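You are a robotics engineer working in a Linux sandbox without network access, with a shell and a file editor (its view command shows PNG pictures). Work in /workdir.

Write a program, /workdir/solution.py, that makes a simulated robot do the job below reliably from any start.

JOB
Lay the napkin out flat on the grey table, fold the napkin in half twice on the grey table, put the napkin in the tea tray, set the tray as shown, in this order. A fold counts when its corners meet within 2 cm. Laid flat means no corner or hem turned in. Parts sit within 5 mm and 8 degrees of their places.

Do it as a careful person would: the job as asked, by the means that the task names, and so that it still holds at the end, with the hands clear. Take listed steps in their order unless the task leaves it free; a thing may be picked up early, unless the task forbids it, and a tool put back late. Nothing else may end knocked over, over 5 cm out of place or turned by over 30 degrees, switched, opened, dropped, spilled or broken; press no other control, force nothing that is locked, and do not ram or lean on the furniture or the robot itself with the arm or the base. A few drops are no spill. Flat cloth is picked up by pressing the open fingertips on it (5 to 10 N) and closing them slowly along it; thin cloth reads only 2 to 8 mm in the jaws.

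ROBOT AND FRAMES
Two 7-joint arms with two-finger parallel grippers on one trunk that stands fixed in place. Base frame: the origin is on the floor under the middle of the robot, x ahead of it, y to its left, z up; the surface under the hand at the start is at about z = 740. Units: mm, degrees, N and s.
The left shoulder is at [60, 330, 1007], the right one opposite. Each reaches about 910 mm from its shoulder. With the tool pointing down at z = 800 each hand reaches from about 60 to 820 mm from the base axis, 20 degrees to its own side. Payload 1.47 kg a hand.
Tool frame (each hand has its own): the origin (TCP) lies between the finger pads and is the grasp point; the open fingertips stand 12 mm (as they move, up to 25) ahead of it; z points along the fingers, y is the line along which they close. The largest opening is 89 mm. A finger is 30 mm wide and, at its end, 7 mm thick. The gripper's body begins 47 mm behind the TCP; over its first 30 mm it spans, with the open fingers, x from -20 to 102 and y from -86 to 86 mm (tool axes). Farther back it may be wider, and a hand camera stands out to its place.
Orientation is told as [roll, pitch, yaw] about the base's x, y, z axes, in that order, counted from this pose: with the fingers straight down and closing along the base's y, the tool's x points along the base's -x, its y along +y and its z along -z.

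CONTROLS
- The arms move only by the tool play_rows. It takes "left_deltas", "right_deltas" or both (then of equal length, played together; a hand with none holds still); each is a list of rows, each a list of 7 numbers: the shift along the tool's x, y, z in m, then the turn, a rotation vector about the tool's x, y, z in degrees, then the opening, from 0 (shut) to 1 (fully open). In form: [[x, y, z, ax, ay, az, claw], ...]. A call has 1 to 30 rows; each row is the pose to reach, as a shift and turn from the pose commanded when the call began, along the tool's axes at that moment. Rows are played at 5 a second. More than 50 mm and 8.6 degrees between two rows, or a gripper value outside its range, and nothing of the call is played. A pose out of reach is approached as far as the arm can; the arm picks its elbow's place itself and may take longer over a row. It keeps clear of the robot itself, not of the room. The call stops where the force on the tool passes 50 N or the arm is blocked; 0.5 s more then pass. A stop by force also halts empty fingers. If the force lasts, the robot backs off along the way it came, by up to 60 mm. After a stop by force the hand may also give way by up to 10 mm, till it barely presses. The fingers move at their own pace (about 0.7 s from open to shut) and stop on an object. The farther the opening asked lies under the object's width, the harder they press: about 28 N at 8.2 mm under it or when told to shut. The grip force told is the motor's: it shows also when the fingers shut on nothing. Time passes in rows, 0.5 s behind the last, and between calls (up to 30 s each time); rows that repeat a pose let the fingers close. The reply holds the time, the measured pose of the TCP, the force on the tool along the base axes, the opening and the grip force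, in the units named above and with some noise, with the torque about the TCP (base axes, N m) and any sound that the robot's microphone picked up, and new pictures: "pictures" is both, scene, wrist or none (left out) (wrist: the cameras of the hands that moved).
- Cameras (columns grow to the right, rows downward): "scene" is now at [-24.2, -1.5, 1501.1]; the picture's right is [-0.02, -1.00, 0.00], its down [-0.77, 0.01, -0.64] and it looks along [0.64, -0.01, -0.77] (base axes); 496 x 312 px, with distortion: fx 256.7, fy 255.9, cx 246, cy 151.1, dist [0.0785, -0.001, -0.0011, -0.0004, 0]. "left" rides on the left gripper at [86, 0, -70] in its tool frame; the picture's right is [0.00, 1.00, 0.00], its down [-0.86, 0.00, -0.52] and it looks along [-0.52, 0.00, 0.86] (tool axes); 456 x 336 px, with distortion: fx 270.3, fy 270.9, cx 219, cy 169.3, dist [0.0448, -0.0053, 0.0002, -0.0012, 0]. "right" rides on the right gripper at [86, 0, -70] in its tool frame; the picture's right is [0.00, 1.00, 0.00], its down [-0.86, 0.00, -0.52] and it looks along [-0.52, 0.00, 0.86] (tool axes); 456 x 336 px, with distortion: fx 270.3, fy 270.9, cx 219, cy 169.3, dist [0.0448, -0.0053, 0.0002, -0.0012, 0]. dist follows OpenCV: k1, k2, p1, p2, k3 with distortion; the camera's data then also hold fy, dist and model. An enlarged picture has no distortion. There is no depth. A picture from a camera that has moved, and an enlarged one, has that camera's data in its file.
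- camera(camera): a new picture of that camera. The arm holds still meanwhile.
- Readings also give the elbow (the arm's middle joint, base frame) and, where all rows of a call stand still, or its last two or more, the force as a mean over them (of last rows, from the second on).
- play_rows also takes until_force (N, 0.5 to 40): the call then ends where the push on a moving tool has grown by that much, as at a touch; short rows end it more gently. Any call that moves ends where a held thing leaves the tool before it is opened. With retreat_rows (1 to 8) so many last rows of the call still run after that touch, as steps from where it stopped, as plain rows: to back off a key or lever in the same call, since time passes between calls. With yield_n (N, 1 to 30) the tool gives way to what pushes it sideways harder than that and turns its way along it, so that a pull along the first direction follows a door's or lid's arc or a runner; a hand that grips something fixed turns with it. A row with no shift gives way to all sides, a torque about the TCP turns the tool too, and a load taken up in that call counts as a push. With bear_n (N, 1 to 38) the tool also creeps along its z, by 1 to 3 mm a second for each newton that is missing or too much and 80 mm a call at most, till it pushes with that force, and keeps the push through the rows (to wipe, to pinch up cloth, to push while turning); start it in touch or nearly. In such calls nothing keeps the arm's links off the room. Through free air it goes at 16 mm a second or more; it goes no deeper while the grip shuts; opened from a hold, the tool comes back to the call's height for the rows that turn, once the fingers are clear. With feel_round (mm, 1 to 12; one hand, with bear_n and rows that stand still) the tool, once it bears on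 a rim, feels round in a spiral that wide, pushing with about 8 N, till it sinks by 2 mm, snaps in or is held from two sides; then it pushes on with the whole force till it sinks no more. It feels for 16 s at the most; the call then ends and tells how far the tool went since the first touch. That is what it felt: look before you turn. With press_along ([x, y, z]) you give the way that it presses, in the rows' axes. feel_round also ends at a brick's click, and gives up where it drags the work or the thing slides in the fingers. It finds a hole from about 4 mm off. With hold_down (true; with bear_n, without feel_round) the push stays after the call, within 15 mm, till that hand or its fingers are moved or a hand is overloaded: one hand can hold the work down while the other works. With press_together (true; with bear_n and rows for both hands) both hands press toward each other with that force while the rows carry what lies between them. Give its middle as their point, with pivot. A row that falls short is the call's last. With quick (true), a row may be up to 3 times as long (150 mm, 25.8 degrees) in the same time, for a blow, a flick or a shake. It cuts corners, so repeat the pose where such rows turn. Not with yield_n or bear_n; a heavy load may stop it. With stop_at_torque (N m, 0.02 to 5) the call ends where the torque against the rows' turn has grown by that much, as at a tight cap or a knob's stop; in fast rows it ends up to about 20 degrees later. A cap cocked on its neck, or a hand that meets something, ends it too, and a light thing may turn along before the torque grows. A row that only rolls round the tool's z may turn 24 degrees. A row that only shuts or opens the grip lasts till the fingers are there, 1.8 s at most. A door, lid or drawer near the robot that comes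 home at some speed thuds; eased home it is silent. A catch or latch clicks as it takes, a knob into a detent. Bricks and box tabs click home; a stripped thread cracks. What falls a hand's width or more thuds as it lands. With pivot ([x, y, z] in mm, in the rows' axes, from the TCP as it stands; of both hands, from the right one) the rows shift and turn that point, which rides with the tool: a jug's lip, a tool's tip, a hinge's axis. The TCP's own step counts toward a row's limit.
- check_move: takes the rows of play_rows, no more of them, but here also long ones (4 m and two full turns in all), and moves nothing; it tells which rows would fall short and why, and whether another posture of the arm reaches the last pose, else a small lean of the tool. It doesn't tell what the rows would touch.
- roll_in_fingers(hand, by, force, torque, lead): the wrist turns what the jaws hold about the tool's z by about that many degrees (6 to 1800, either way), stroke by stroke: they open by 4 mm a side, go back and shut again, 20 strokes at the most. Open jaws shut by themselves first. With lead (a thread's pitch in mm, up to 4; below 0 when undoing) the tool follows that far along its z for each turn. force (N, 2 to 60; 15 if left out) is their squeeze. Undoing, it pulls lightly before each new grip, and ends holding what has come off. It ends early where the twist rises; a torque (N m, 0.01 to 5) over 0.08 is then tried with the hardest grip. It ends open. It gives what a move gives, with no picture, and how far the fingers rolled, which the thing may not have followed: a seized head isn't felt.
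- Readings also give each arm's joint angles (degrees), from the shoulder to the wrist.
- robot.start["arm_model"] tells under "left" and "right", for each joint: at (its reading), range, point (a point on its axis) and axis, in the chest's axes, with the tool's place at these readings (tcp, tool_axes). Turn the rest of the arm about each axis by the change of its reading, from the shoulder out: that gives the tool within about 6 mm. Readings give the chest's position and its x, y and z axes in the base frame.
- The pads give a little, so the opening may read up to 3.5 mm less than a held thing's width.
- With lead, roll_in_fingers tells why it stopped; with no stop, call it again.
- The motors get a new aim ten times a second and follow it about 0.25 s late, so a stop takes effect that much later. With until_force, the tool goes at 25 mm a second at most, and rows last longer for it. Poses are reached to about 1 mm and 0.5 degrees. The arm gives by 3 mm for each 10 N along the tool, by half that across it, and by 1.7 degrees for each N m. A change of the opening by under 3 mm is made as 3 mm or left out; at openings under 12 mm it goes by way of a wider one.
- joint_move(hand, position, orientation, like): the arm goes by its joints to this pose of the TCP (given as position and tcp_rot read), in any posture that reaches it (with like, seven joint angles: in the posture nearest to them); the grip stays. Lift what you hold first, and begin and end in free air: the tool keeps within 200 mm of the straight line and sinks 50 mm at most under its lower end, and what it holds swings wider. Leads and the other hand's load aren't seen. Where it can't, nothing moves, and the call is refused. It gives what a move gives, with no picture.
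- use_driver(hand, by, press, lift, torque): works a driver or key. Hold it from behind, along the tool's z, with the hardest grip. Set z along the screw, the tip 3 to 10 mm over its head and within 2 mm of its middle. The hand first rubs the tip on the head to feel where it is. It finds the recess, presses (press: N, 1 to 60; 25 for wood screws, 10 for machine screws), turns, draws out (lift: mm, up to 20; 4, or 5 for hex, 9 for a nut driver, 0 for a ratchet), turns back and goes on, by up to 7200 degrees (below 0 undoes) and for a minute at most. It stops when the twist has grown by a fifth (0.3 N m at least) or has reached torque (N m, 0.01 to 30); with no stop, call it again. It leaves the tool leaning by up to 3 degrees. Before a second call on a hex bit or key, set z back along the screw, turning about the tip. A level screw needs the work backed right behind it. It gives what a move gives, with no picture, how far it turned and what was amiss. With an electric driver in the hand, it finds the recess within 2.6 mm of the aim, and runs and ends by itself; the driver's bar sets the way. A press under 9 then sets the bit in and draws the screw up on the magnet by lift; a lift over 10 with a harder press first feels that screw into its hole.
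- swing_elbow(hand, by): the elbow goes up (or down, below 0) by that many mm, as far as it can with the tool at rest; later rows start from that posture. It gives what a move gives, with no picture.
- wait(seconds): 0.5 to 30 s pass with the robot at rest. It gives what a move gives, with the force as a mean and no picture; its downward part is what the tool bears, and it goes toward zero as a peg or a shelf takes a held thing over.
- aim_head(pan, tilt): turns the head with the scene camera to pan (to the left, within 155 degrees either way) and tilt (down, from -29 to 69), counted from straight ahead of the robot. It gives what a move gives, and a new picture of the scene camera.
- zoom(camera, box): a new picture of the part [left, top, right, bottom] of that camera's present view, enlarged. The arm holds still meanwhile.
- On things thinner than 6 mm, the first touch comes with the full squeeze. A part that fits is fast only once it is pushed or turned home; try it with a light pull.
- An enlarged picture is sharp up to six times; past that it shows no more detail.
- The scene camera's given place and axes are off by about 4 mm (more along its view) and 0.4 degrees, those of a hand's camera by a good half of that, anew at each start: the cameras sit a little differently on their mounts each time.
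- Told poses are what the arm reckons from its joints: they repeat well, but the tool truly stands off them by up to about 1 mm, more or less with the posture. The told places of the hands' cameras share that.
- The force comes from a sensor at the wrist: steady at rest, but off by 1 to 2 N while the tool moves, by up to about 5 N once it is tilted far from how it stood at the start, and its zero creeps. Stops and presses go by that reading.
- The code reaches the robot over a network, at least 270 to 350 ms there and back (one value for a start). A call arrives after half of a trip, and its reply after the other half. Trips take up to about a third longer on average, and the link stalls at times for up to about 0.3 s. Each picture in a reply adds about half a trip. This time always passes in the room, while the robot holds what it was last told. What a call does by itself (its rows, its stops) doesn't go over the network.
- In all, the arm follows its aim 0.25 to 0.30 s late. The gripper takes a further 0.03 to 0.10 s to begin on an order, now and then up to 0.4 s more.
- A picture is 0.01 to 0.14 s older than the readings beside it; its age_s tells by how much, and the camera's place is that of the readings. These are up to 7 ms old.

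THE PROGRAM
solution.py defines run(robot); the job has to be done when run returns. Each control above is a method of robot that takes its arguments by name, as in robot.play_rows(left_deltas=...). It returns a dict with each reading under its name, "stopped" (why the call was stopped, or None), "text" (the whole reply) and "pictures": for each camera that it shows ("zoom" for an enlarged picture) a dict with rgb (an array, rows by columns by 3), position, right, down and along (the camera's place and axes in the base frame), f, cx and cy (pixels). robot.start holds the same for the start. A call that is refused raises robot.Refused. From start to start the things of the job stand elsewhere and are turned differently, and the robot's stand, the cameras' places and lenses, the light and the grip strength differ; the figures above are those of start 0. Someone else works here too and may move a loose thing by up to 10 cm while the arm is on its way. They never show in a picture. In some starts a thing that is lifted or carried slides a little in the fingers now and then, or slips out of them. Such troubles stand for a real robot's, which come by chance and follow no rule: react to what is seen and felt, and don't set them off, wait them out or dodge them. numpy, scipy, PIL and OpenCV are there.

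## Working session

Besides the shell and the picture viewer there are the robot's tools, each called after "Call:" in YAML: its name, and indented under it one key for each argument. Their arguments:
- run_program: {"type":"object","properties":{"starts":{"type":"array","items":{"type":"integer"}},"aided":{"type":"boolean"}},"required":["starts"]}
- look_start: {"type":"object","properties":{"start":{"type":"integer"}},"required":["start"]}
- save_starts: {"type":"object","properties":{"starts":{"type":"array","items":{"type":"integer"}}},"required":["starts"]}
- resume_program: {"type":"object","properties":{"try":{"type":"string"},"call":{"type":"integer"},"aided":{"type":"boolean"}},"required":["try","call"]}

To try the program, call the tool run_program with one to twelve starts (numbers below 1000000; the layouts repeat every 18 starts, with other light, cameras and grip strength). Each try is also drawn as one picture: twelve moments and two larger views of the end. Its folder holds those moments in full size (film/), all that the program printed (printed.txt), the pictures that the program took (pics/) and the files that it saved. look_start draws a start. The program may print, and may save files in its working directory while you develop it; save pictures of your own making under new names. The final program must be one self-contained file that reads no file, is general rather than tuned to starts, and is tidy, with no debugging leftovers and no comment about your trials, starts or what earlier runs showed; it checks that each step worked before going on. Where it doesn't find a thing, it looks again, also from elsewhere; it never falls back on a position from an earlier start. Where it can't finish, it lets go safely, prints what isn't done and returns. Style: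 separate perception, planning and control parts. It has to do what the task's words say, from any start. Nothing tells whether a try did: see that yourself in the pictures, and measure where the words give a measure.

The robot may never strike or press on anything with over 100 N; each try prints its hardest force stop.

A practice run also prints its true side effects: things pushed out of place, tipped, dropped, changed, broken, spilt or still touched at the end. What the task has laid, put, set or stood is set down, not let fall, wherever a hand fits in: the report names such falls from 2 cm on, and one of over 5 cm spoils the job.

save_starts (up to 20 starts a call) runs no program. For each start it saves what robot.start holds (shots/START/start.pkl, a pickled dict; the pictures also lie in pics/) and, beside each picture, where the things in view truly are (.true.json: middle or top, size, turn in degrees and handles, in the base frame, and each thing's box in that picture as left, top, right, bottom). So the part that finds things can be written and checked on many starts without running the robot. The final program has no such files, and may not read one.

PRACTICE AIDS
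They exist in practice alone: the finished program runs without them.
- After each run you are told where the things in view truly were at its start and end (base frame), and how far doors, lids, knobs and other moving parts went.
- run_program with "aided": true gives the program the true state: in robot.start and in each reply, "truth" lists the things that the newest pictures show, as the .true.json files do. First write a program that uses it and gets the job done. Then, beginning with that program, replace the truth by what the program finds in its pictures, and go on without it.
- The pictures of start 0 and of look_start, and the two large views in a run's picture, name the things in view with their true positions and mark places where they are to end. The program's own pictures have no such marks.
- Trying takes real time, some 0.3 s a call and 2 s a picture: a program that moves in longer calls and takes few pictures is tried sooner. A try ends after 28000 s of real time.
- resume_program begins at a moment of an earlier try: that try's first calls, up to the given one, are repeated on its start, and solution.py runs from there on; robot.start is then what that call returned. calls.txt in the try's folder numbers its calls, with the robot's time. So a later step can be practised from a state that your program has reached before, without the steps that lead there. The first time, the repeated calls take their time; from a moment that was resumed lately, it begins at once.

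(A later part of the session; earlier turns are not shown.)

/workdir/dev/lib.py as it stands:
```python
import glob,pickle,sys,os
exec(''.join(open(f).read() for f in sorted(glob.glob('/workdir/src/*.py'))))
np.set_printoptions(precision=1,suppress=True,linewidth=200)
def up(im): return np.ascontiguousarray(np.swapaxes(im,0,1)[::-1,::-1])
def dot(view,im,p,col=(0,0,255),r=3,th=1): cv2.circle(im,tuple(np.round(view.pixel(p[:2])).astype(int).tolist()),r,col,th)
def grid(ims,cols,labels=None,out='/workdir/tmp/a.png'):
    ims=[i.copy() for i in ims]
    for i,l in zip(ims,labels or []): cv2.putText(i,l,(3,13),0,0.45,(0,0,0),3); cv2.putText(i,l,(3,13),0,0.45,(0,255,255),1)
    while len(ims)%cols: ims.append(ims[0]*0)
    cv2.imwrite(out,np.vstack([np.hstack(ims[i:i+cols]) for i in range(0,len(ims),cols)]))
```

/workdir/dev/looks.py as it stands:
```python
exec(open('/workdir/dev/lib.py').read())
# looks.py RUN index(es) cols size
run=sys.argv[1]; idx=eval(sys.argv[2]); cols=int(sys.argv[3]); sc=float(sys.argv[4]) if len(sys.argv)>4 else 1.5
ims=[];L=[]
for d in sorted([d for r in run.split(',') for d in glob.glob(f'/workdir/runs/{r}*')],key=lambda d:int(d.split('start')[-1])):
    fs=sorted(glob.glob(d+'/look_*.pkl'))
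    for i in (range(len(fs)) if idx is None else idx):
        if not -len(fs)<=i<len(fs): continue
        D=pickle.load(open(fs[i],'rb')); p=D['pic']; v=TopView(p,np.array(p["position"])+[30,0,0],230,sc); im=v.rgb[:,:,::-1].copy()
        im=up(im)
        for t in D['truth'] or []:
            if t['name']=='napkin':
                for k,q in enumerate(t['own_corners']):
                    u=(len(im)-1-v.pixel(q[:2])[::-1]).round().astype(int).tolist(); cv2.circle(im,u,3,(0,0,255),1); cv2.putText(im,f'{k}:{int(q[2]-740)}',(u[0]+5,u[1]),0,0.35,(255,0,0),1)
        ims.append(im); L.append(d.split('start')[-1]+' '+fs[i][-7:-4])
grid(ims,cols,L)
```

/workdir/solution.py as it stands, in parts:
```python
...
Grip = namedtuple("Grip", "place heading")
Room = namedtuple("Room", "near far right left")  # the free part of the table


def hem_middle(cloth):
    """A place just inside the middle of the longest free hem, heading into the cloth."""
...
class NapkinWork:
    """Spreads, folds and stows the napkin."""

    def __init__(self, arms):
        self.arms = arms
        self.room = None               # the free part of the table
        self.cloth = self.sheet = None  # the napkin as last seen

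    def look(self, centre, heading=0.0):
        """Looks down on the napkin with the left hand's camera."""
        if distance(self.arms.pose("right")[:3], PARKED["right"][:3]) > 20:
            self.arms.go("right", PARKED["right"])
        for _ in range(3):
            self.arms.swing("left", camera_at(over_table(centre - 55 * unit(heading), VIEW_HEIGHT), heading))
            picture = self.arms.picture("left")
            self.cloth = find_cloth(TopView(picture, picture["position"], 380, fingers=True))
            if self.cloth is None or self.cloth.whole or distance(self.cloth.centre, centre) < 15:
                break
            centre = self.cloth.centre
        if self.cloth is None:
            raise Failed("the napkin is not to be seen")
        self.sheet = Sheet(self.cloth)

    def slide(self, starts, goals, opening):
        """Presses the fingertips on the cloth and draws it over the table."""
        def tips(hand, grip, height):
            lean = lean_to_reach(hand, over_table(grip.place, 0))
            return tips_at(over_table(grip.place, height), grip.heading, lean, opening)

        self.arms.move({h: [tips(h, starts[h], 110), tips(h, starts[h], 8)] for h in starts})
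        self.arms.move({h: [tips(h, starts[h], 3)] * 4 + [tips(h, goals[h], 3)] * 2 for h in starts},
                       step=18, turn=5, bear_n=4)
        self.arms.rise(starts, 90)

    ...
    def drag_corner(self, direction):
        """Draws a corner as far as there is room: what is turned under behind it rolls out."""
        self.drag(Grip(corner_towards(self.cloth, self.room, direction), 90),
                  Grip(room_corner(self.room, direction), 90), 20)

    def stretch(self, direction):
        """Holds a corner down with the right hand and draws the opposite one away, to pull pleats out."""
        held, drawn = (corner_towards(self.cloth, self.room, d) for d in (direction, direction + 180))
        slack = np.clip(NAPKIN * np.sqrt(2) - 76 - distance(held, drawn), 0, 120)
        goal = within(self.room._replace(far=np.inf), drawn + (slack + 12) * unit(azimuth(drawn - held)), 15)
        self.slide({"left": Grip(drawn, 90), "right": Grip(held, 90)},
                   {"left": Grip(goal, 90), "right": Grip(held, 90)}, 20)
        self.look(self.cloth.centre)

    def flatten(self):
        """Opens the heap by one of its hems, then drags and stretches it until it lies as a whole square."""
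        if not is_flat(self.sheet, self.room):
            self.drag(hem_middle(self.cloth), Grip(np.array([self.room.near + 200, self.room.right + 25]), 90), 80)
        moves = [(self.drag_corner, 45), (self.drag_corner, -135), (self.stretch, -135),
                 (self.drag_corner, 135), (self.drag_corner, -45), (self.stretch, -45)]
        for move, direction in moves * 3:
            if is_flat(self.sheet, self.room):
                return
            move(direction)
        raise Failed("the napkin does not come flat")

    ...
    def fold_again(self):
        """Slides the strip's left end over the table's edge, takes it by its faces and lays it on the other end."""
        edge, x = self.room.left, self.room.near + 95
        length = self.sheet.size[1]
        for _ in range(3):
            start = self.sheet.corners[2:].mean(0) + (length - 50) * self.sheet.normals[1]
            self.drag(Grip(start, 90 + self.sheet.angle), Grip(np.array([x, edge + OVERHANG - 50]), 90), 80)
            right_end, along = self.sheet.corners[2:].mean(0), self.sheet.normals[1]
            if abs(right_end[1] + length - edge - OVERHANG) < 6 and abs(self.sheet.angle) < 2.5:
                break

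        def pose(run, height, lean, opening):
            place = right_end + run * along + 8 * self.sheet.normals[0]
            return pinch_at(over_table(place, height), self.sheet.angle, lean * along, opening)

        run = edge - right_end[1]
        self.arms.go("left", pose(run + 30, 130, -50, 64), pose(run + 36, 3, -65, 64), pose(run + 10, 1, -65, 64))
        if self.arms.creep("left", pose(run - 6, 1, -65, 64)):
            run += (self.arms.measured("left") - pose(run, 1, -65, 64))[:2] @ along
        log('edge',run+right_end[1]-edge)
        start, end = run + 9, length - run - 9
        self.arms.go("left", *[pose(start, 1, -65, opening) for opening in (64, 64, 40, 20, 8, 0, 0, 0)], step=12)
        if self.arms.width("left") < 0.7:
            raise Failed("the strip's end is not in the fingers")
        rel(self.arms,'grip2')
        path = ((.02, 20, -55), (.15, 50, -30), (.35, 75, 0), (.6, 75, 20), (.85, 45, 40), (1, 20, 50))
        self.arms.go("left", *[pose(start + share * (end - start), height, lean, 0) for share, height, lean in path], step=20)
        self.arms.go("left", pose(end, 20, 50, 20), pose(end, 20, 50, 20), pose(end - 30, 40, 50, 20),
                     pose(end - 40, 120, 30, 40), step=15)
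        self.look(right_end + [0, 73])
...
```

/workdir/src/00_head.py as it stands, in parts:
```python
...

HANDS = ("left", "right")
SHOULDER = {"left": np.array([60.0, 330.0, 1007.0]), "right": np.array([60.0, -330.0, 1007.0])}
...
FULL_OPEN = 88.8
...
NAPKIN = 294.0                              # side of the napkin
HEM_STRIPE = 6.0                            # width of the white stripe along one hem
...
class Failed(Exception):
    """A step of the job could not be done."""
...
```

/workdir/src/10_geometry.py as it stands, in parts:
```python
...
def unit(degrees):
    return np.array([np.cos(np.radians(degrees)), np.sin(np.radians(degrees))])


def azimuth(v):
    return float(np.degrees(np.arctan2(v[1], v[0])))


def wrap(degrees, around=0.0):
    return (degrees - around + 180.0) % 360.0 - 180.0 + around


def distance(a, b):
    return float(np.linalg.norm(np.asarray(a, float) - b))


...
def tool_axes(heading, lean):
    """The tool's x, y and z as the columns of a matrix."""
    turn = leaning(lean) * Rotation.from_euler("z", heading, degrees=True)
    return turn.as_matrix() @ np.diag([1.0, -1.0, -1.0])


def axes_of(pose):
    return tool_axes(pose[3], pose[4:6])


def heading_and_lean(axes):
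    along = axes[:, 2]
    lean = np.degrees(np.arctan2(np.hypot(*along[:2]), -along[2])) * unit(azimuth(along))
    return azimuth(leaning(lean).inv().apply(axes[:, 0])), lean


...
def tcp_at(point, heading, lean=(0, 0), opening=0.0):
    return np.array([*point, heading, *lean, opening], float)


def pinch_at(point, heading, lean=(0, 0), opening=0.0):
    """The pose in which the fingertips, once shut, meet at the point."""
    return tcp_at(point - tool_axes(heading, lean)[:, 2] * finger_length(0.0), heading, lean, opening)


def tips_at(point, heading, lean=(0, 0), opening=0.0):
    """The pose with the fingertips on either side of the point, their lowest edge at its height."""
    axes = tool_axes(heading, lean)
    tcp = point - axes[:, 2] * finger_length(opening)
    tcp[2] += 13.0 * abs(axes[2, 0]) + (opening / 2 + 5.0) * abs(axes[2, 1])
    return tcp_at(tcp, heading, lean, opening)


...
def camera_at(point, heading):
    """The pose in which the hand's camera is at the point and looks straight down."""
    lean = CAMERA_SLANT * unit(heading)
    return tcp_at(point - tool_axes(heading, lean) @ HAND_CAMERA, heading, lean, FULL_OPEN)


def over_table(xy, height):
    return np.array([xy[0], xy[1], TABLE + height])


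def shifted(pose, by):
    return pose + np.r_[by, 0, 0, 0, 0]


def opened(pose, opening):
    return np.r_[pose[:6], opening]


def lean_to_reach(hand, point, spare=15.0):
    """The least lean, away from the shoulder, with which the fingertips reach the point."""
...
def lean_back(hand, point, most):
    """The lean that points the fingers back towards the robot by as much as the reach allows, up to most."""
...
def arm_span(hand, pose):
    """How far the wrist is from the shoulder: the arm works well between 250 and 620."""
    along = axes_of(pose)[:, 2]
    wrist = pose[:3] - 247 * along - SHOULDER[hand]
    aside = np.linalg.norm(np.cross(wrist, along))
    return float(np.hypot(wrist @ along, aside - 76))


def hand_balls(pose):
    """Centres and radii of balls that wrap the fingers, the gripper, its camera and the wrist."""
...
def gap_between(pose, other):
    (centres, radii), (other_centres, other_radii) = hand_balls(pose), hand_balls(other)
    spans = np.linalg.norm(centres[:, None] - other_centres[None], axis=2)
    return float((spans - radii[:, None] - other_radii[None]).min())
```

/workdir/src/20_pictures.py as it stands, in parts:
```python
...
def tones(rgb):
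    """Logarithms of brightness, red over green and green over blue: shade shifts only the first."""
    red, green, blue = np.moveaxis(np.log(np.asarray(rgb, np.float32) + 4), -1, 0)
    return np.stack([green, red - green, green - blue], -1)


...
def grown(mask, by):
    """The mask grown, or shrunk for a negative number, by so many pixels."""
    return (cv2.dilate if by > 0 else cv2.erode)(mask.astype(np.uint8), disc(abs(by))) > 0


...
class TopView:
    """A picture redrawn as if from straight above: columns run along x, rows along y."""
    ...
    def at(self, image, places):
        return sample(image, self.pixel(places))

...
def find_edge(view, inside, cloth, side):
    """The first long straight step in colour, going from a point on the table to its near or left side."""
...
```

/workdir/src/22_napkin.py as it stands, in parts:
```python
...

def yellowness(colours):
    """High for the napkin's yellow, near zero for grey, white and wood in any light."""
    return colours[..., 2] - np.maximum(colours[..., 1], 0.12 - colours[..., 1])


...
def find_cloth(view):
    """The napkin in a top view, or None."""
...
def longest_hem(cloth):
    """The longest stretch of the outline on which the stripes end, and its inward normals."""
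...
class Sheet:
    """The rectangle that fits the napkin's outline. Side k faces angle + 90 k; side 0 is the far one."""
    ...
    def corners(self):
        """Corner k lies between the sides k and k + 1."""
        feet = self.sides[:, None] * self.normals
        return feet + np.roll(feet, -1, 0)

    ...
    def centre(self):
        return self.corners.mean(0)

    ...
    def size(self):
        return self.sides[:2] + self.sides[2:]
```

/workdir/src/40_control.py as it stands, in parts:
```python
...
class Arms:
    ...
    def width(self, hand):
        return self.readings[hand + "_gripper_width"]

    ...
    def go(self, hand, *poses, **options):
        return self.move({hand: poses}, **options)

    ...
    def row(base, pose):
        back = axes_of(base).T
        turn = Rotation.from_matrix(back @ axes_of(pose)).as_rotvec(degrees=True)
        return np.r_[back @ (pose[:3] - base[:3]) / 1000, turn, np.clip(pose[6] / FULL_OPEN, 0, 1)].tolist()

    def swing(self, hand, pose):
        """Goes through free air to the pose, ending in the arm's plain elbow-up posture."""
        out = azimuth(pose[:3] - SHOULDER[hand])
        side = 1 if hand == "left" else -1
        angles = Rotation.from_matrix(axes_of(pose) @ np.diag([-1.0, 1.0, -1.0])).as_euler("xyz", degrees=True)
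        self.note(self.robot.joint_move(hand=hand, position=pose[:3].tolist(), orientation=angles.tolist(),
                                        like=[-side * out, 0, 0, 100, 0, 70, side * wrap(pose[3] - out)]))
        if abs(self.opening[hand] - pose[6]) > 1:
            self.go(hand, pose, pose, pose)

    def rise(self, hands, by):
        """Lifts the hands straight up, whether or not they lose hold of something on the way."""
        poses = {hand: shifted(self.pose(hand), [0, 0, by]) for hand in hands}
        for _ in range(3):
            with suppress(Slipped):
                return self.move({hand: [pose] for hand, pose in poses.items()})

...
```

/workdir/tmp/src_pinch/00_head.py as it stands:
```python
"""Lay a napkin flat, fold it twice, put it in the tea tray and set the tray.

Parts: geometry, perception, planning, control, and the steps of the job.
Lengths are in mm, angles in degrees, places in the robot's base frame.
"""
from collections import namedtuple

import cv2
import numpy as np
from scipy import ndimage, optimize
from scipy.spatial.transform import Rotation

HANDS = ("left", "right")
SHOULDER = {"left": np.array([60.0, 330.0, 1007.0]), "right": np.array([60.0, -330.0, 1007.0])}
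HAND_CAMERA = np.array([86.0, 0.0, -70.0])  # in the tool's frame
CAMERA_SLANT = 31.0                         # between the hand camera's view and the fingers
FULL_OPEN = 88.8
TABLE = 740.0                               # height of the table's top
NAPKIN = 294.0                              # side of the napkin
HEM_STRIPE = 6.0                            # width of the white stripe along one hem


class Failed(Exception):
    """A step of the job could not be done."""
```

View /workdir/tmp/a.png

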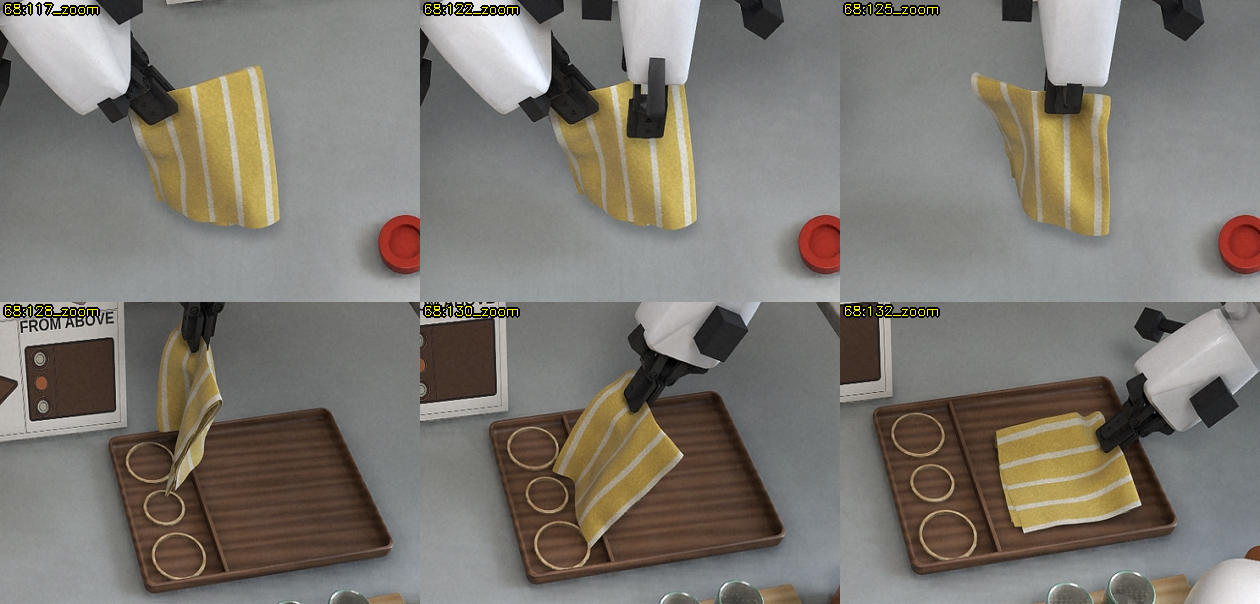

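```bash
cd /workdir && grep -E '^(look|sheet)' runs/039_start22/log.txt | paste - - | cut -c1-175 | sed 's/, /,/g; s/w 88.* sheet//' | head -14; python3 dev/looks.py 039_start22 '[3,4,5,6,7,8,9,10]' 4 1.5
```

```text
look n 8 t 15.1 [[508,356,1],[582,435,11],[721,398,1],[540,274,2]] 0.32 800.0 w 88.8 88.8	sheet [618.9 339.3] [212.  171.7] -3.5 48.5 True 0
look n 14 t 31.6 [[457,206,1],[599,294,1],[685,21,1],[437,45,2]] 0.59 776.0 w 88.8 88.8	sheet [538.4 123.7] [225.7 281.2] 16.8 75.1 True 0
look n 20 t 46.8 [[533,504,1],[708,519,1],[778,234,1],[503,220,2]] 0.78 769.0 w 88.8 88.8	sheet [644.7 356.8] [255.5 295.4] -1.1 60.2 True 2
look n 26 t 62.3 [[402,271,1],[582,302,1],[685,32,1],[397,-21,1]] 0.81 769.0 w 88.8 88.8	sheet [500.9 121.5] [277.3 285.8] 17.8 78.5 True 2
look n 33 t 79.8 [[365,264,1],[613,344,1],[681,68,1],[405,-21,1]] 0.89 759.0 w 88.8 88.8	sheet [513.3 155.3] [274.8 270.7] 14.1 21.9 True 2
look n 41 t 97.7 [[399,513,3],[674,422,1],[565,154,1],[344,261,-60]] 0.89 755.0 w 88.8 88.8	sheet [489.3 333.5] [276.6 278.4] -21.5 30.6 True 2
look n 49 t 115.0 [[516,332,2],[779,263,4],[714,-25,1],[434,61,1]] 0.93 758.0 w 88.8 88.8	sheet [614.9 152.8] [280.6 278.3] -16.7 14.5 True 2
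look n 56 t 131.4 [[510,351,5],[780,263,4],[712,-19,1],[434,71,1]] 0.94 756.0 w 88.4 88.4	sheet [608.8 163.1] [277.5 279.6] -16.9 11.1 True 2
look n 64 t 149.1 [[446,463,5],[734,506,1],[776,233,1],[509,176,1]] 0.93 759.0 w 88.8 88.4	sheet [617.  344.3] [274.9 287.4] 11.1 9.6 True 2
look n 70 t 164.3 [[340,260,4],[627,316,1],[695,35,1],[406,-28,1]] 0.98 747.0 w 88.8 88.4	sheet [516.4 143.1] [286.7 286.6] 12.4 4.2 False 2
look n 79 t 183.2 [[358,271,2],[640,344,1],[700,62,1],[418,-12,1]] 0.96 746.0 w 88.4 88.8	sheet [529.8 163.3] [284.6 278.7] 12.9 7.6 True 2
look n 87 t 201.6 [[404,522,1],[670,423,1],[575,152,1],[342,253,-54]] 0.91 755.0 w 88.4 88.8	sheet [489.9 333.1] [278.9 280.7] -19.6 31.3 True 2
look n 93 t 216.8 [[513,334,1],[777,264,3],[714,-25,1],[432,57,1]] 0.94 756.0 w 88.8 88.8	sheet [612.9 152.6] [282.7 281.6] -16.2 13.3 True 2
look n 100 t 233.7 [[503,350,6],[776,261,1],[711,-16,1],[433,68,1]] 0.94 754.0 w 88.4 88.8	sheet [605.4 163.1] [275.  279.9] -16.5 12.6 True 2
```

View /workdir/tmp/a.png

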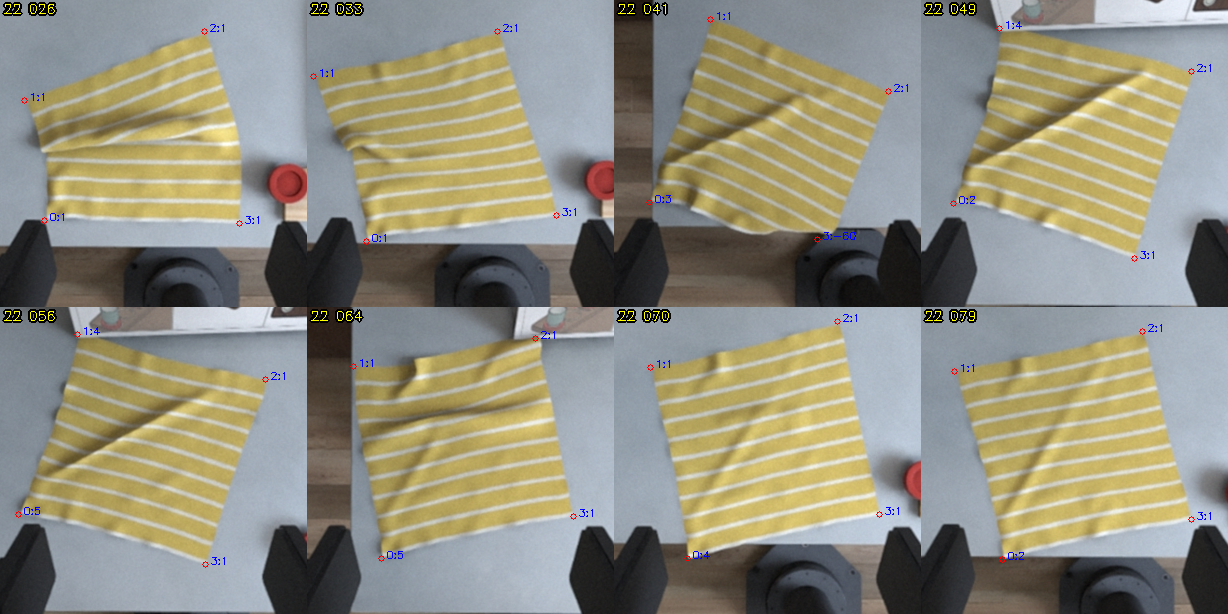

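```bash
cd /workdir && cat > tmp/t.py <<'E'
exec(open('/workdir/dev/lib.py').read())
ims=[];L=[]
for d in sorted(glob.glob('/workdir/runs/039*'),key=lambda d:int(d.split('start')[-1])):
    D=pickle.load(open(sorted(glob.glob(d+'/pic_*.pkl'))[1],'rb')); p=D['pic']
    v=TopView(p,p['position'],420,1.0,fingers=True); c=find_cloth(v)
    T=[t for t in D['truth'] if t['name']=='grey table'][0]['top']
    near,left=(find_edge(v,c.centre,c.mask,s) for s in ('near','left'))
    n=near(c.centre[1]-100) if near else np.nan; l=left(n+110) if left else np.nan
    free=(v.x>n+10)&(v.x<n+400)&(v.y<l-10)&v.seen&~grown(c.mask,15)
    col=v.tones-np.median(v.tones[free],axis=0)
    th=grown(grown(free&(col[...,1]>0.1),-4),4)
    ys=v.y[th]
    obs=[t['centre'][1]+(175 if t['name'] in('cup board',) else 168 if t['name']=='tea tray' else 30) for t in D['truth'] if 'centre' in t and t['name'] not in('napkin','tea tray leaflet')]
    print(d.split('start')[-1],round(n-T[0]+339.5,1),round(l-T[1]-600,1),np.round([near.slope*100,left.slope*100],1),ys.max() if len(ys) else None,max(obs) if obs else None)
    im=v.rgb[:,:,::-1].copy(); im[th]=(255,0,255); im[~v.seen]//=3; ims.append(cv2.resize(up(im),(330,330),interpolation=cv2.INTER_AREA)); L.append(d.split('start')[-1])
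grid(ims,4,L)
E
python3 tmp/t.py
```

```text
21 0.9 -1.6 [-0.6  0.5] -4.5 -2.0
22 1.1 -6.8 [ 0.6 -0.5] -60.80000000000001 -56.0
24 2.7 0.3 [0.1 0.2] None -185.0
44 -2.0 -1.8 [-0.1  0.2] 2.8999999999999773 3.0
46 0.7 3.4 [-0.9  0.3] None -184.0
48 1.8 -2.4 [-0.   0.3] -86.10000000000002 -86.0
65 -0.5 0.2 [ 0.2 -0.3] -49.39999999999998 -50.0
68 0.8 3.6 [-0.1  0.1] -62.69999999999999 -64.0
71 2.2 -5.4 [ 0.7 -0.1] -105.69999999999999 -93.0
72 -2.5 -4.0 [ 0.7 -0.9] -15.300000000000011 -7.0
73 -0.8 -4.0 [-0.2  0.5] None -171.0
74 -0.8 2.4 [-0.1  0.1] None -153.0
```

View /workdir/tmp/a.png

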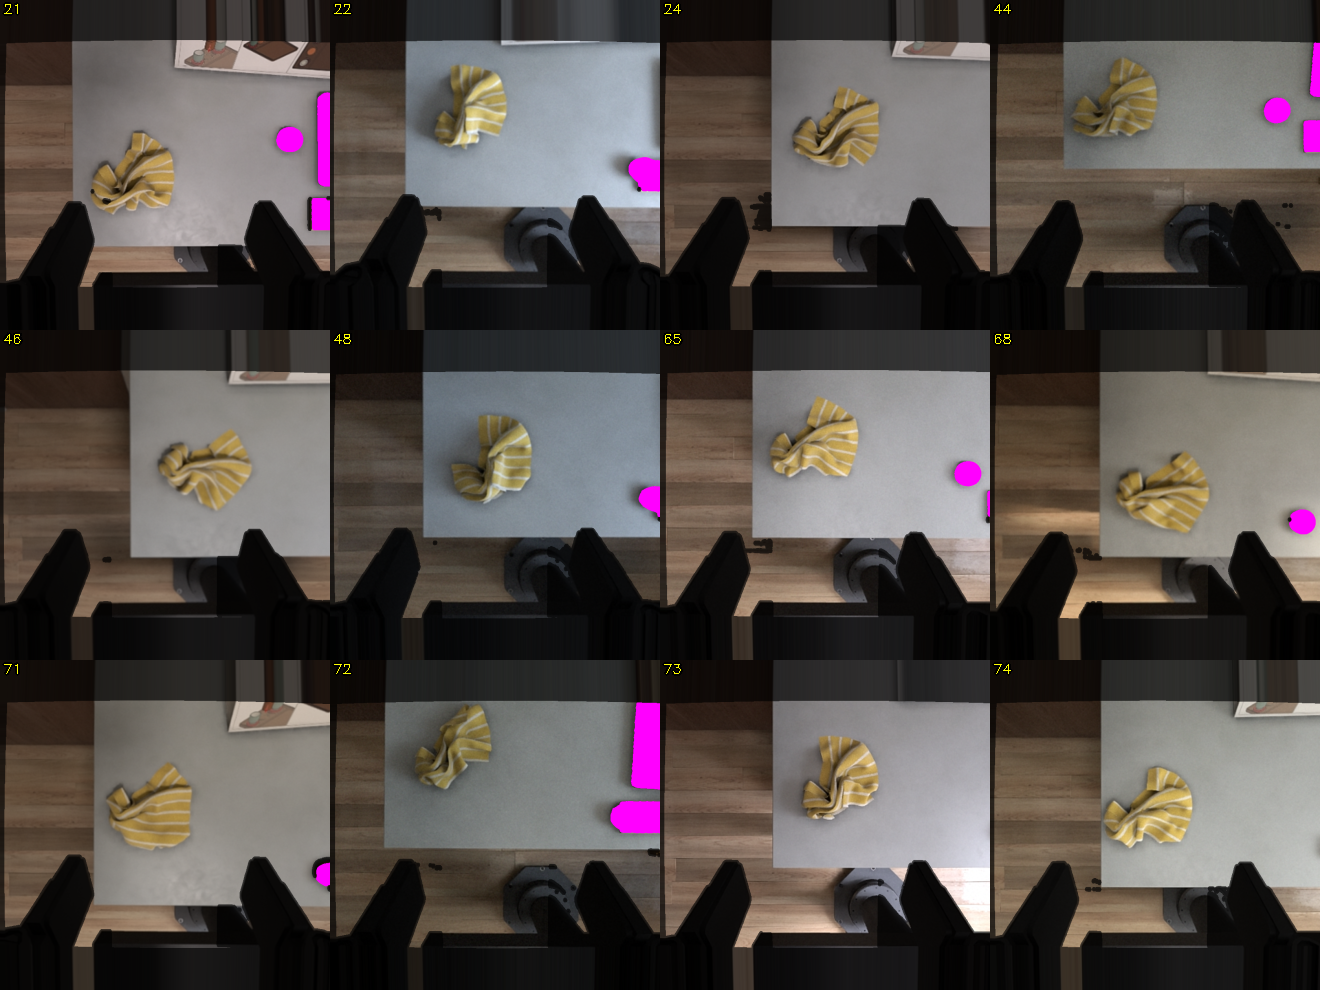

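```bash
cd /workdir && python3 - <<'E'
import pickle
s=pickle.load(open('shots/0/start.pkl','rb'))
for h in ('left','right'): print([j['range'] for j in s['arm_model'][h]['joints']] if 'joints' in s['arm_model'][h] else s['arm_model'][h])
E
cat dev/ik.py
```

```text
{'at': [65.75, -19.58, -42.23, 113.52, -13.25, 81.5, -152.81], 'range': [[-175.0, 175.0], [-116.0, 118.0], [-175.0, 175.0], [-3.0, 181.0], [-175.0, 175.0], [-95.0, 178.0], [-175.0, 175.0]], 'point': [[60.0, 330.0, 0.0], [60.0, 330.0, 0.0], [19.7, 419.5, 276.1], [66.9, 400.6, 289.1], [386.2, 256.3, 312.9], [386.2, 256.3, 312.9], [453.8, 221.7, 215.8]], 'axis': [[0.0, 0.0, -1.0], [0.9118, 0.4107, 0.0], [0.1376, -0.3055, -0.9422], [0.4151, 0.8815, -0.2252], [-0.8795, 0.4521, 0.1484], [0.4574, 0.8893, 0.0015], [-0.0002, -0.0016, 1.0]], 'slides': [False, False, False, False, False, False, False], 'tcp': [453.8, 222.0, 66.0], 'tool_axes': [[-1.0, 0.0004, -0.0002], [0.0004, 1.0, 0.0016], [0.0002, 0.0016, -1.0]]}
{'at': [85.31, -23.07, -50.23, 114.13, -17.79, 81.48, -139.83], 'range': [[-175.0, 175.0], [-116.0, 118.0], [-175.0, 175.0], [-3.0, 181.0], [-175.0, 175.0], [-95.0, 178.0], [-175.0, 175.0]], 'point': [[60.0, -330.0, 0.0], [60.0, -330.0, 0.0], [50.6, -444.4, 269.6], [93.4, -417.0, 282.7], [375.9, -209.6, 305.3], [375.9, -209.6, 305.3], [434.1, -160.6, 208.3]], 'axis': [[0.0, 0.0, 1.0], [-0.9966, 0.0818, 0.0], [-0.0321, -0.3906, 0.92], [-0.5797, 0.7571, 0.3013], [0.7562, 0.6376, -0.1474], [-0.6447, 0.7644, -0.0011], [0.0013, -0.0003, -1.0]], 'slides': [False, False, False, False, False, False, False], 'tcp': [434.3, -160.7, 58.5], 'tool_axes': [[-1.0, 0.0005, -0.0013], [0.0005, 1.0, -0.0003], [0.0013, -0.0003, -1.0]]}
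exec(open('/workdir/dev/lib.py').read())
S0=pickle.load(open('/workdir/shots/0/start.pkl','rb')); M=S0['arm_model']
def fk(h,q):
    m=M[h]; R=np.eye(3); t=np.zeros(3); pts=[]
    for k,qq in enumerate(q):
        p=np.array(m['point'][k],float); Rj=Rotation.from_rotvec(np.array(m['axis'][k])*np.radians(qq-m['at'][k])).as_matrix()
        pts.append(R@p+t); t=R@(p-Rj@p)+t; R=R@Rj
    return R@np.array(m['tcp'])+t+[0,0,1007], R@np.array(m['tool_axes']).T, np.array(pts)+[0,0,1007]
def ik(h,pose,q0,w=0.02):
    lo,hi=np.array(M[h]['range'],float).T; A=axes_of(pose); q0=np.clip(q0,lo+2,hi-2)
    def f(q):
        p,R,_=fk(h,q); return np.r_[p-pose[:3],3*Rotation.from_matrix(A.T@R).as_rotvec(degrees=True),w*(q-q0)]
    r=optimize.least_squares(f,q0,bounds=(lo+1,hi-1),max_nfev=40); return r.x,np.linalg.norm(r.fun[:6])
```

```bash
cd /workdir && cp -r src tmp/src_039 && python3 - <<'E'
import re
p='src/22_napkin.py'; s=open(p).read()
s+='''def find_room(cloth):
    """The free part of the table round the napkin, or None if an edge is not in the picture."""
    view = cloth.view
    near, left = (find_edge(view, cloth.centre, cloth.mask, side) for side in ("near", "left"))
    if near is None or left is None:
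        return None
    near = near(cloth.centre[1] - 100)
    left = left(near + 110)
    table = (view.x > near + 10) & (view.x < near + 400) & (view.y < left - 10) & view.seen & ~grown(cloth.mask, 15)
    warmth = view.tones[..., 1] - np.median(view.tones[..., 1][table])
    things = grown(grown(table & (warmth > 0.1) & (view.y < cloth.centre[1] - 150), -4), 4)
    return Room(near, min(near + 385, 850), max(view.y[things].max(initial=-np.inf) + 30, -77), left)


def overlength(picture, place, sheet, inward):
    """By how much more cloth lies on the far side of a pinched place than on its near side, or None."""
    view = TopView(picture, place, 200)
    runs, lanes = np.arange(-165.0, 166.0), np.arange(30.0, 70.0, 4.0)
    places = place + np.multiply.outer(lanes, inward)[:, None] + np.multiply.outer(runs, sheet.normals[0])
    yellow = view.at(yellowness(view.tones), places)
    cloth = yellow > np.percentile(yellow, 75) / 2
    if cloth.any(1).sum() < 5:
        return None
    ends = [runs[row].max() + runs[row].min() for row in cloth if row.any()]
    return np.median(ends) + HEM_STRIPE * {0: 1, 2: -1}.get(sheet.white_side, 0)


'''
s=s.replace('''def yellowness(colours):''','''Room = namedtuple("Room", "near far right left")  # the free part of the table


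def yellowness(colours):''',1)
open(p,'w').write(s)
E
cat > src/30_planning.py <<'E'
# ----------------------------------------------------------------------------
# Planning: the napkin
# ----------------------------------------------------------------------------

Grip = namedtuple("Grip", "place heading")


def hem_middle(cloth):
    """A place just inside the middle of the longest free hem, heading into the cloth."""
    hem, inward = longest_hem(cloth)
    middle = len(hem) // 2
    heading = azimuth(inward[max(middle - 10, 0):middle + 10].mean(0))
    return Grip(hem[middle] + 22 * unit(heading), wrap(heading, 90))


def within(room, place, margin):
    return np.clip(place, [room.near + margin, room.right + margin], [room.far - margin, room.left - margin])


def corner_towards(cloth, room, direction, inset=38.0):
    """A place to press on, just inside the cloth's farthest point in that direction."""
    tip = cloth.outline[np.argmax(cloth.outline @ unit(direction))]
    place = tip - inset * unit(azimuth(tip - cloth.centre))
    return np.array([max(place[0], room.near + 22), min(place[1], room.left - 22)])


def room_corner(room, direction):
    """How far a corner of the cloth may be drawn in that direction."""
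    ahead, leftward = unit(direction) > 0
    return np.array([room.far - 65 if ahead else room.near + 70, room.left - 40 if leftward else room.right + 35])


def is_open(sheet, slack):
    """Whether the napkin shows its whole square, with no corner or hem turned in."""
    return sheet.worst_gap < 11 and sheet.size.min() > NAPKIN - slack


def has_size(sheet, depth, width):
    return sheet.worst_gap < 30 and (abs(sheet.size - [depth, width]) < 28).all()


def middle_line(sheet, inset=14.0):
    """For each hand its end of the line that halves the sheet from left to right, its camera outside."""
    half = sheet.size[1] / 2 - inset
    return {hand: Grip(sheet.centre + side * half * sheet.normals[1], sheet.angle + 90 * side)
            for hand, side in SIDE.items()}


def ready_to_fold(sheet, room):
    """Whether the sheet lies wholly on the table, where both hands can take it."""
    on_table = sheet.corners[:, 0].min() > room.near and sheet.corners[:, 1].max() < room.left
    reach = distance(middle_line(sheet)["right"].place, SHOULDER["right"][:2])
    return on_table and reach < 700 and abs(sheet.angle) < 20


def folding_place(room):
    return np.array([room.near + 175, room.right + NAPKIN / 2])


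def tow(sheet, centre):
    """Where to press, and where to draw that place to, to bring the sheet square to a new centre."""
    side = int(np.argmax(sheet.normals @ (centre - sheet.centre)))
    out, heading = sheet.size[side % 2] / 2 - 30, 90 * (side % 2)
    return (Grip(sheet.centre + out * sheet.normals[side], heading + sheet.angle),
            Grip(centre + out * unit(90 * side), heading))


def carrying(point, heading, slant, tilt):
    """The pose that holds a hanging pack by its upper edge, which runs along the heading.

    The fingers come in at the slant within the pack's plane; the tilt turns that plane about the edge.
    """
    turn = Rotation.from_rotvec([*tilt * unit(heading), 0], degrees=True).as_matrix()
    return pinch_at(point, *heading_and_lean(turn @ tool_axes(heading, slant * unit(heading))))


E
sed -i 's/^HANDS = ("left", "right")$/HANDS = ("left", "right")\nSIDE = {"left": 1, "right": -1}/' src/00_head.py
sed -i 's/        side = 1 if hand == "left" else -1/        side = SIDE[hand]/' src/40_control.py
cat > src/50_napkin_steps.py <<'E'
# ----------------------------------------------------------------------------
# Steps: the napkin
# ----------------------------------------------------------------------------

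PARKED = {hand: tcp_at([400, 420 * side, 1030], 0, opening=FULL_OPEN) for hand, side in SIDE.items()}
VIEW_HEIGHT = 440.0
PINCH_OPENING = 50.0
OVERHANG = 24.0                        # of a hem that is to be taken by its faces
BITE = 14.0                            # how far the fingers reach over that hem
FROM_CORNER = {"left": 88.0, "right": 34.0}  # where the hands hold the pack's open edge
SLANT = {"left": -22.0, "right": 28.0}       # and how they come in at it


class NapkinWork:
    """Spreads, folds and stows the napkin."""

    def __init__(self, arms):
        self.arms = arms
        self.room = None                # the free part of the table
        self.cloth = self.sheet = None  # the napkin as last seen

    def find(self):
        """Looks over the table, from one place after another, for the napkin and the room round it."""
        self.arms.park("right")
        for place in ((470, 280), (600, 340), (400, 200), (560, 100)):
            self.arms.swing("left", camera_at(over_table(place, 520), 0))
            picture = self.arms.picture("left")
            cloth = find_cloth(TopView(picture, picture["position"], 420, fingers=True))
            self.room = self.room or (cloth and find_room(cloth))
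            if cloth and self.room:
                return self.look(cloth.centre)
        raise Failed("the napkin is not to be seen on the table")

    def look(self, centre, heading=0.0):
        """Looks down on the napkin with the left hand's camera."""
        self.arms.park("right")
        for _ in range(3):
            self.arms.swing("left", camera_at(over_table(centre - 55 * unit(heading), VIEW_HEIGHT), heading))
            picture = self.arms.picture("left")
            self.cloth = find_cloth(TopView(picture, picture["position"], 380, fingers=True))
            if self.cloth is None or self.cloth.whole or distance(self.cloth.centre, centre) < 15:
                break
            centre = self.cloth.centre
        if self.cloth is None:
            raise Failed("the napkin is not where it was expected")
        self.sheet = Sheet(self.cloth)

    def calibrate(self):
        """Sees the napkin with the hand turned two ways: the difference tells how the camera sits."""
        pictures, places = [], []
        for heading in (-75, 0):
            self.look(self.sheet.centre, heading)
            pictures.append(self.cloth.view.picture)
            places.append(self.cloth.centre)
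        self.arms.calibrate("left", pictures, places)
        self.look(self.sheet.centre)

    def slide(self, starts, goals, opening):
        """Presses the fingertips on the cloth and draws it over the table."""
        def tips(hand, grip, height):
            lean = lean_to_reach(hand, over_table(grip.place, 0))
            return tips_at(over_table(grip.place, height), grip.heading, lean, opening)

        self.arms.move({h: [tips(h, starts[h], 110), tips(h, starts[h], 8)] for h in starts})
        self.arms.move({h: [tips(h, starts[h], 3)] * 4 + [tips(h, goals[h], 3)] * 2 for h in starts},
                       step=18, turn=5, bear_n=4)
        self.arms.rise(starts, 90)

    def drag(self, start, goal, opening=80.0):
        self.slide({"left": start}, {"left": goal}, opening)
        turn = Rotation.from_euler("z", goal.heading - start.heading, degrees=True).as_matrix()[:2, :2]
        self.look(goal.place + turn @ (self.cloth.centre - start.place))

    def drag_hem(self, _):
        self.drag(hem_middle(self.cloth), Grip(np.array([self.room.near + 200, self.room.right + 25]), 90))

    def drag_corner(self, direction):
        """Draws a corner as far as there is room: what is turned under behind it rolls out."""
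        self.drag(Grip(corner_towards(self.cloth, self.room, direction), 90),
                  Grip(room_corner(self.room, direction), 90), 20)

    def stretch(self, direction):
        """Holds a corner down with the right hand and draws the opposite one away, to pull pleats out."""
        held, drawn = (corner_towards(self.cloth, self.room, d) for d in (direction, direction + 180))
        slack = np.clip(NAPKIN * np.sqrt(2) - 76 - distance(held, drawn), 0, 120)
        goal = within(self.room._replace(far=np.inf), drawn + (slack + 12) * unit(azimuth(drawn - held)), 15)
        self.slide({"left": Grip(drawn, 90), "right": Grip(held, 90)},
                   {"left": Grip(goal, 90), "right": Grip(held, 90)}, 20)
        self.look(self.cloth.centre)

    def flatten(self):
        """Opens the heap by one of its hems, then drags and stretches it until it lies as a whole square."""
        moves = [(self.drag_corner, 45), (self.drag_corner, -135), (self.stretch, -135),
                 (self.drag_corner, 135), (self.drag_corner, -45), (self.stretch, -45)]
        for count, (move, direction) in enumerate([(self.drag_hem, None)] + moves * 3):
            slack = max(11, count + 4)
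            if is_open(self.sheet, slack) and not ready_to_fold(self.sheet, self.room):
                self.drag(*tow(self.sheet, folding_place(self.room)))
            if is_open(self.sheet, slack) and ready_to_fold(self.sheet, self.room):
                return
            move(direction)
        raise Failed("the napkin does not come flat")

    def work_fingers(self, grips, start, end):
        """Presses the fingertips on the cloth, takes them slowly from one opening to the other and lifts a little."""
        def tips(hand, height, opening):
            return opened(tips_at(over_table(grips[hand].place, height), grips[hand].heading, opening=start), opening)

        self.arms.move({h: [tips(h, 12, start)] for h in grips})
        openings = [start] * 7 + list(np.linspace(start, end, 13)) + [end] * 2
        with suppress(Slipped):
            self.arms.move({h: [tips(h, 5, opening) for opening in openings] for h in grips}, bear_n=10)
        self.arms.rise(grips, 30)

    def unevenness(self, grips):
        """How much the two halves of the pinched napkin differ in length, at the worse end."""
        if min(map(self.arms.width, HANDS)) < 0.7:
            return np.inf
        lengths = [overlength(self.arms.picture(hand), grips[hand].place, self.sheet, -side * self.sheet.normals[1])
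                   for hand, side in SIDE.items()]
        return np.inf if None in lengths else max(np.abs(lengths))

    def pinch_middle(self):
        """Pinches both ends of the middle line; where a fingertip has slipped, smooths the cloth and starts again."""
        for allowed in (7, 8, 10, 12, 14):
            grips = middle_line(self.sheet)
            self.arms.move({h: [tips_at(over_table(grip.place, 130), grip.heading, opening=PINCH_OPENING)]
                            for h, grip in grips.items()})
            self.work_fingers(grips, PINCH_OPENING, 0)
            if self.unevenness(grips) < allowed:
                return grips
            self.work_fingers(grips, 0, PINCH_OPENING)
            self.arms.rise(HANDS, 80)
            self.look(self.sheet.centre)
        raise Failed("the napkin could not be pinched at its middle")

    def fold_once(self):
        """Lifts the flat napkin by its middle line and lays it down doubled, its hems towards the robot."""
        grips = self.pinch_middle()
        half = distance(grips["left"].place, grips["right"].place) / 2
        start = np.array([max(self.room.near, 330), folding_place(self.room)[1]])

        def pose(hand, centre, height, turn, back):
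            point = over_table(centre + SIDE[hand] * half * unit(turn + 90), height)
            return pinch_at(point, turn + 90 * SIDE[hand], lean_back(hand, point, back))

        path = ((0, 150, 0), (25, 128, 5), (80, 92, 10), (130, 52, 12), (170, 24, 15), (195, 10, 18))
        ways = {hand: [pose(hand, self.sheet.centre, 150, self.sheet.angle, 0)]
                + [pose(hand, start + [run, 0], height, 0, back) for run, height, back in path] for hand in HANDS}
        self.arms.move(ways, step=20, turn=4)
        release = ((0, 0, 12), (4, 0, 24), (14, 1, 28), (34, 10, 28), (40, 35, 28), (10, 110, 40))
        self.arms.move({h: [opened(shifted(ways[h][-1], [on, 0, up]), opening) for on, up, opening in release]
                        for h in HANDS}, step=20)
        self.look(start + [150, 0])
        if not has_size(self.sheet, NAPKIN / 2, NAPKIN):
            raise Failed("the first fold is not true")

    def measure_left_edge(self):
        edge = find_edge(self.cloth.view, self.cloth.centre, self.cloth.mask, "left")
        if edge and abs(edge(self.room.near + 110) - self.room.left) < 12:
            self.room = self.room._replace(left=edge(self.room.near + 110))

    def scoop(self, place):
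        """Takes the hem that overhangs the table's left edge by its faces, the fingertips meeting at the place."""
        def pose(out, height, lean, opening):
            return pinch_at(over_table(place + [0, out], height), 0, (0, lean), opening)

        self.arms.go("left", pose(20, 130, -50, 64), pose(30, 3, -65, 64), pose(0, 1, -65, 64))
        self.arms.go("left", *[pose(0, 1, -65, opening) for opening in (64, 64, 40, 20, 8, 0, 0, 0)], step=12)
        if self.arms.width("left") < 0.7:
            raise Failed("the overhanging hem is not in the fingers")

    def fold_again(self):
        """Slides the strip's left end over the table's edge, takes it by its faces and lays it on the other end."""
        self.measure_left_edge()
        length, left_end = self.sheet.size[1], self.room.left + OVERHANG
        for _ in range(3):
            start = self.sheet.corners[2:].mean(0) + (length - 50) * self.sheet.normals[1]
            self.drag(Grip(start, 90 + self.sheet.angle), Grip(np.array([self.room.near + 100, left_end - 50]), 90))
            right_end, along = self.sheet.corners[2:].mean(0) - 8 * self.sheet.normals[0], self.sheet.normals[1]
            if abs(right_end[1] + length - left_end) < 6 and abs(self.sheet.angle) < 2.5:
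                break

        def pose(run, height, lean, opening=0.0):
            return pinch_at(over_table(right_end + run * along, height), self.sheet.angle, lean * along, opening)

        start = left_end - BITE - right_end[1]
        end = length - start
        self.scoop(right_end + start * along)
        path = ((.02, 20, -55), (.15, 50, -30), (.35, 75, 0), (.6, 75, 20), (.85, 45, 40), (1, 20, 50))
        self.arms.go("left", *[pose(start + share * (end - start), height, lean) for share, height, lean in path], step=20)
        self.arms.go("left", pose(end, 20, 50, 20), pose(end, 20, 50, 20), pose(end - 30, 40, 50, 20),
                     pose(end - 40, 120, 30, 40), step=15)
        self.look(right_end + [0, NAPKIN / 4])
        if not has_size(self.sheet, NAPKIN / 2, NAPKIN / 2):
            raise Failed("the second fold is not true")

    def lift_pack(self):
        """Turns the pack's open edge over the table's edge and takes all its layers there."""
        turn, (depth, width) = -SLANT["left"], self.sheet.size
        place = np.array([self.room.near + 140, self.room.left + OVERHANG])
        centre = place - (FROM_CORNER["left"] - width / 2) * unit(turn) - depth / 2 * unit(turn + 90)
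        self.drag(Grip(self.sheet.centre, 90 + self.sheet.angle), Grip(centre, turn))
        place -= [0, BITE]
        self.scoop(place)
        self.arms.go("left", pinch_at(over_table(place, 25), 0, (0, -60)),
                     pinch_at(over_table(place - [0, 40], 100), 0, (-turn / 2, -30)),
                     carrying(over_table(place - [0, 80], 175), 0, -turn, 0), step=30)

    def hand_over(self):
        """Passes the hanging pack to the right hand, which takes it next to its four corners."""
        corner = np.array([self.room.near + 150, self.room.right + 110])
        left, right = (carrying(over_table(corner + [0, FROM_CORNER[hand]], height), 90, SLANT[hand], 0)
                       for hand, height in zip(HANDS, (175, 165)))
        back = -axes_of(right)[:, 2]
        self.arms.go("left", left, step=30)
        self.arms.swing("right", opened(shifted(right, 70 * back + [0, -120, 0]), 80))
        self.arms.go("right", opened(shifted(right, 55 * back), 80),
                     *[opened(right, opening) for opening in (80, 60, 40, 20, 8, 0, 0, 0)], step=20)
        if self.arms.width("right") < 0.7:
            raise Failed("the right hand has missed the napkin")
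        back = -axes_of(left)[:, 2]
        self.arms.go("left", *[opened(shifted(left, away * back + [0, aside, 0]), 30)
                               for away, aside in ((0, 0), (0, 0), (45, 5), (70, 130))], step=25)

    def lay_in(self, tray):
        """Draws the pack in over the tray's rim and lays it down in the middle of its compartment."""
        heading = (tray.row + 90) % 180 - 90
        end = tray.bed - (NAPKIN / 4 - FROM_CORNER["right"]) * unit(heading) + 52 * unit(heading + 90)

        def pose(before, height, tilt, opening=0.0):
            point = over_table(end - before * unit(heading + 90), height)
            return opened(carrying(point, heading, SLANT["right"], -tilt), opening)

        self.arms.go("right", shifted(self.arms.pose("right"), [0, -30, 55]), pose(160, 220, 0), step=30)
        self.arms.go("right", pose(175, 160, 10), pose(120, 115, 22), pose(55, 62, 35), pose(0, 26, 42), step=20)
        self.arms.go("right", pose(0, 26, 42, 22), pose(0, 26, 42, 22), pose(-25, 46, 42, 22), pose(-35, 120, 30, 40), step=15)


E
python3 - <<'E'
p='/workdir/src/40_control.py'; s=open(p).read()
s=s.replace('''    def rise(self, hands, by):''','''    def park(self, hand):
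        pose = tcp_at([400, 420 * SIDE[hand], 1030], 0, opening=FULL_OPEN)
        if distance(self.pose(hand)[:3], pose[:3]) > 20:
            self.swing(hand, pose)

    def rise(self, hands, by):''')
open(p,'w').write(s)
p='/workdir/src/50_napkin_steps.py'; s=open(p).read()
s=s.replace('''PARKED = {hand: tcp_at([400, 420 * side, 1030], 0, opening=FULL_OPEN) for hand, side in SIDE.items()}
''','')
open(p,'w').write(s)
E
python3 - <<'E'
exec(open('/workdir/dev/lib.py').read())
L,R=(carrying(over_table([450,FROM_CORNER[h]],z),90,SLANT[h],0) for h,z in zip(HANDS,(175,165))); print(L,R,gap_between(L,opened(R,80)), gap_between(L,opened(shifted(R,-55*axes_of(R)[:,2]),80)))
for t in (0,-42): P=carrying(over_table([600,-300],26),0,28,t); print(P,axes_of(P)[:,2]); c,r=hand_balls(opened(P,22)); print((c[:,2]-r-740).round())
for bx,by in ((520,-330),(720,-330),(670,-477),(670,-277),(520,-427)):
  print([round(arm_span('right',carrying(over_table([bx-40,by+52-b],h),0,28,-t))) for b,h,t in ((160,220,0),(175,160,10),(0,26,42),(-35,120,30))])
E
```

```text
[450.   97.3 938.   90.    0.  -22.    0. ] [450.   22.3 926.9  90.    0.   28.    0. ] 3.709664263714771 11.22142937026996
[ 588.3 -300.   787.9    0.    28.     0.     0. ] [ 0.5  0.  -0.9]
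[134. 158. 130. 150. 190. 227.  23.  57.  77. 116.  23.  57.  77. 116.]
[ 588.3 -285.3  782.3   10.9   30.5  -38.4    0. ] [ 0.5 -0.6 -0.7]
[100. 120.  97. 106. 135. 161.   9.  20.  34.  64.  29.  65.  72. 101.]
[291, 255, 292, 287]
[464, 442, 467, 463]
[470, 441, 386, 379]
[410, 388, 445, 441]
[330, 291, 251, 243]
```

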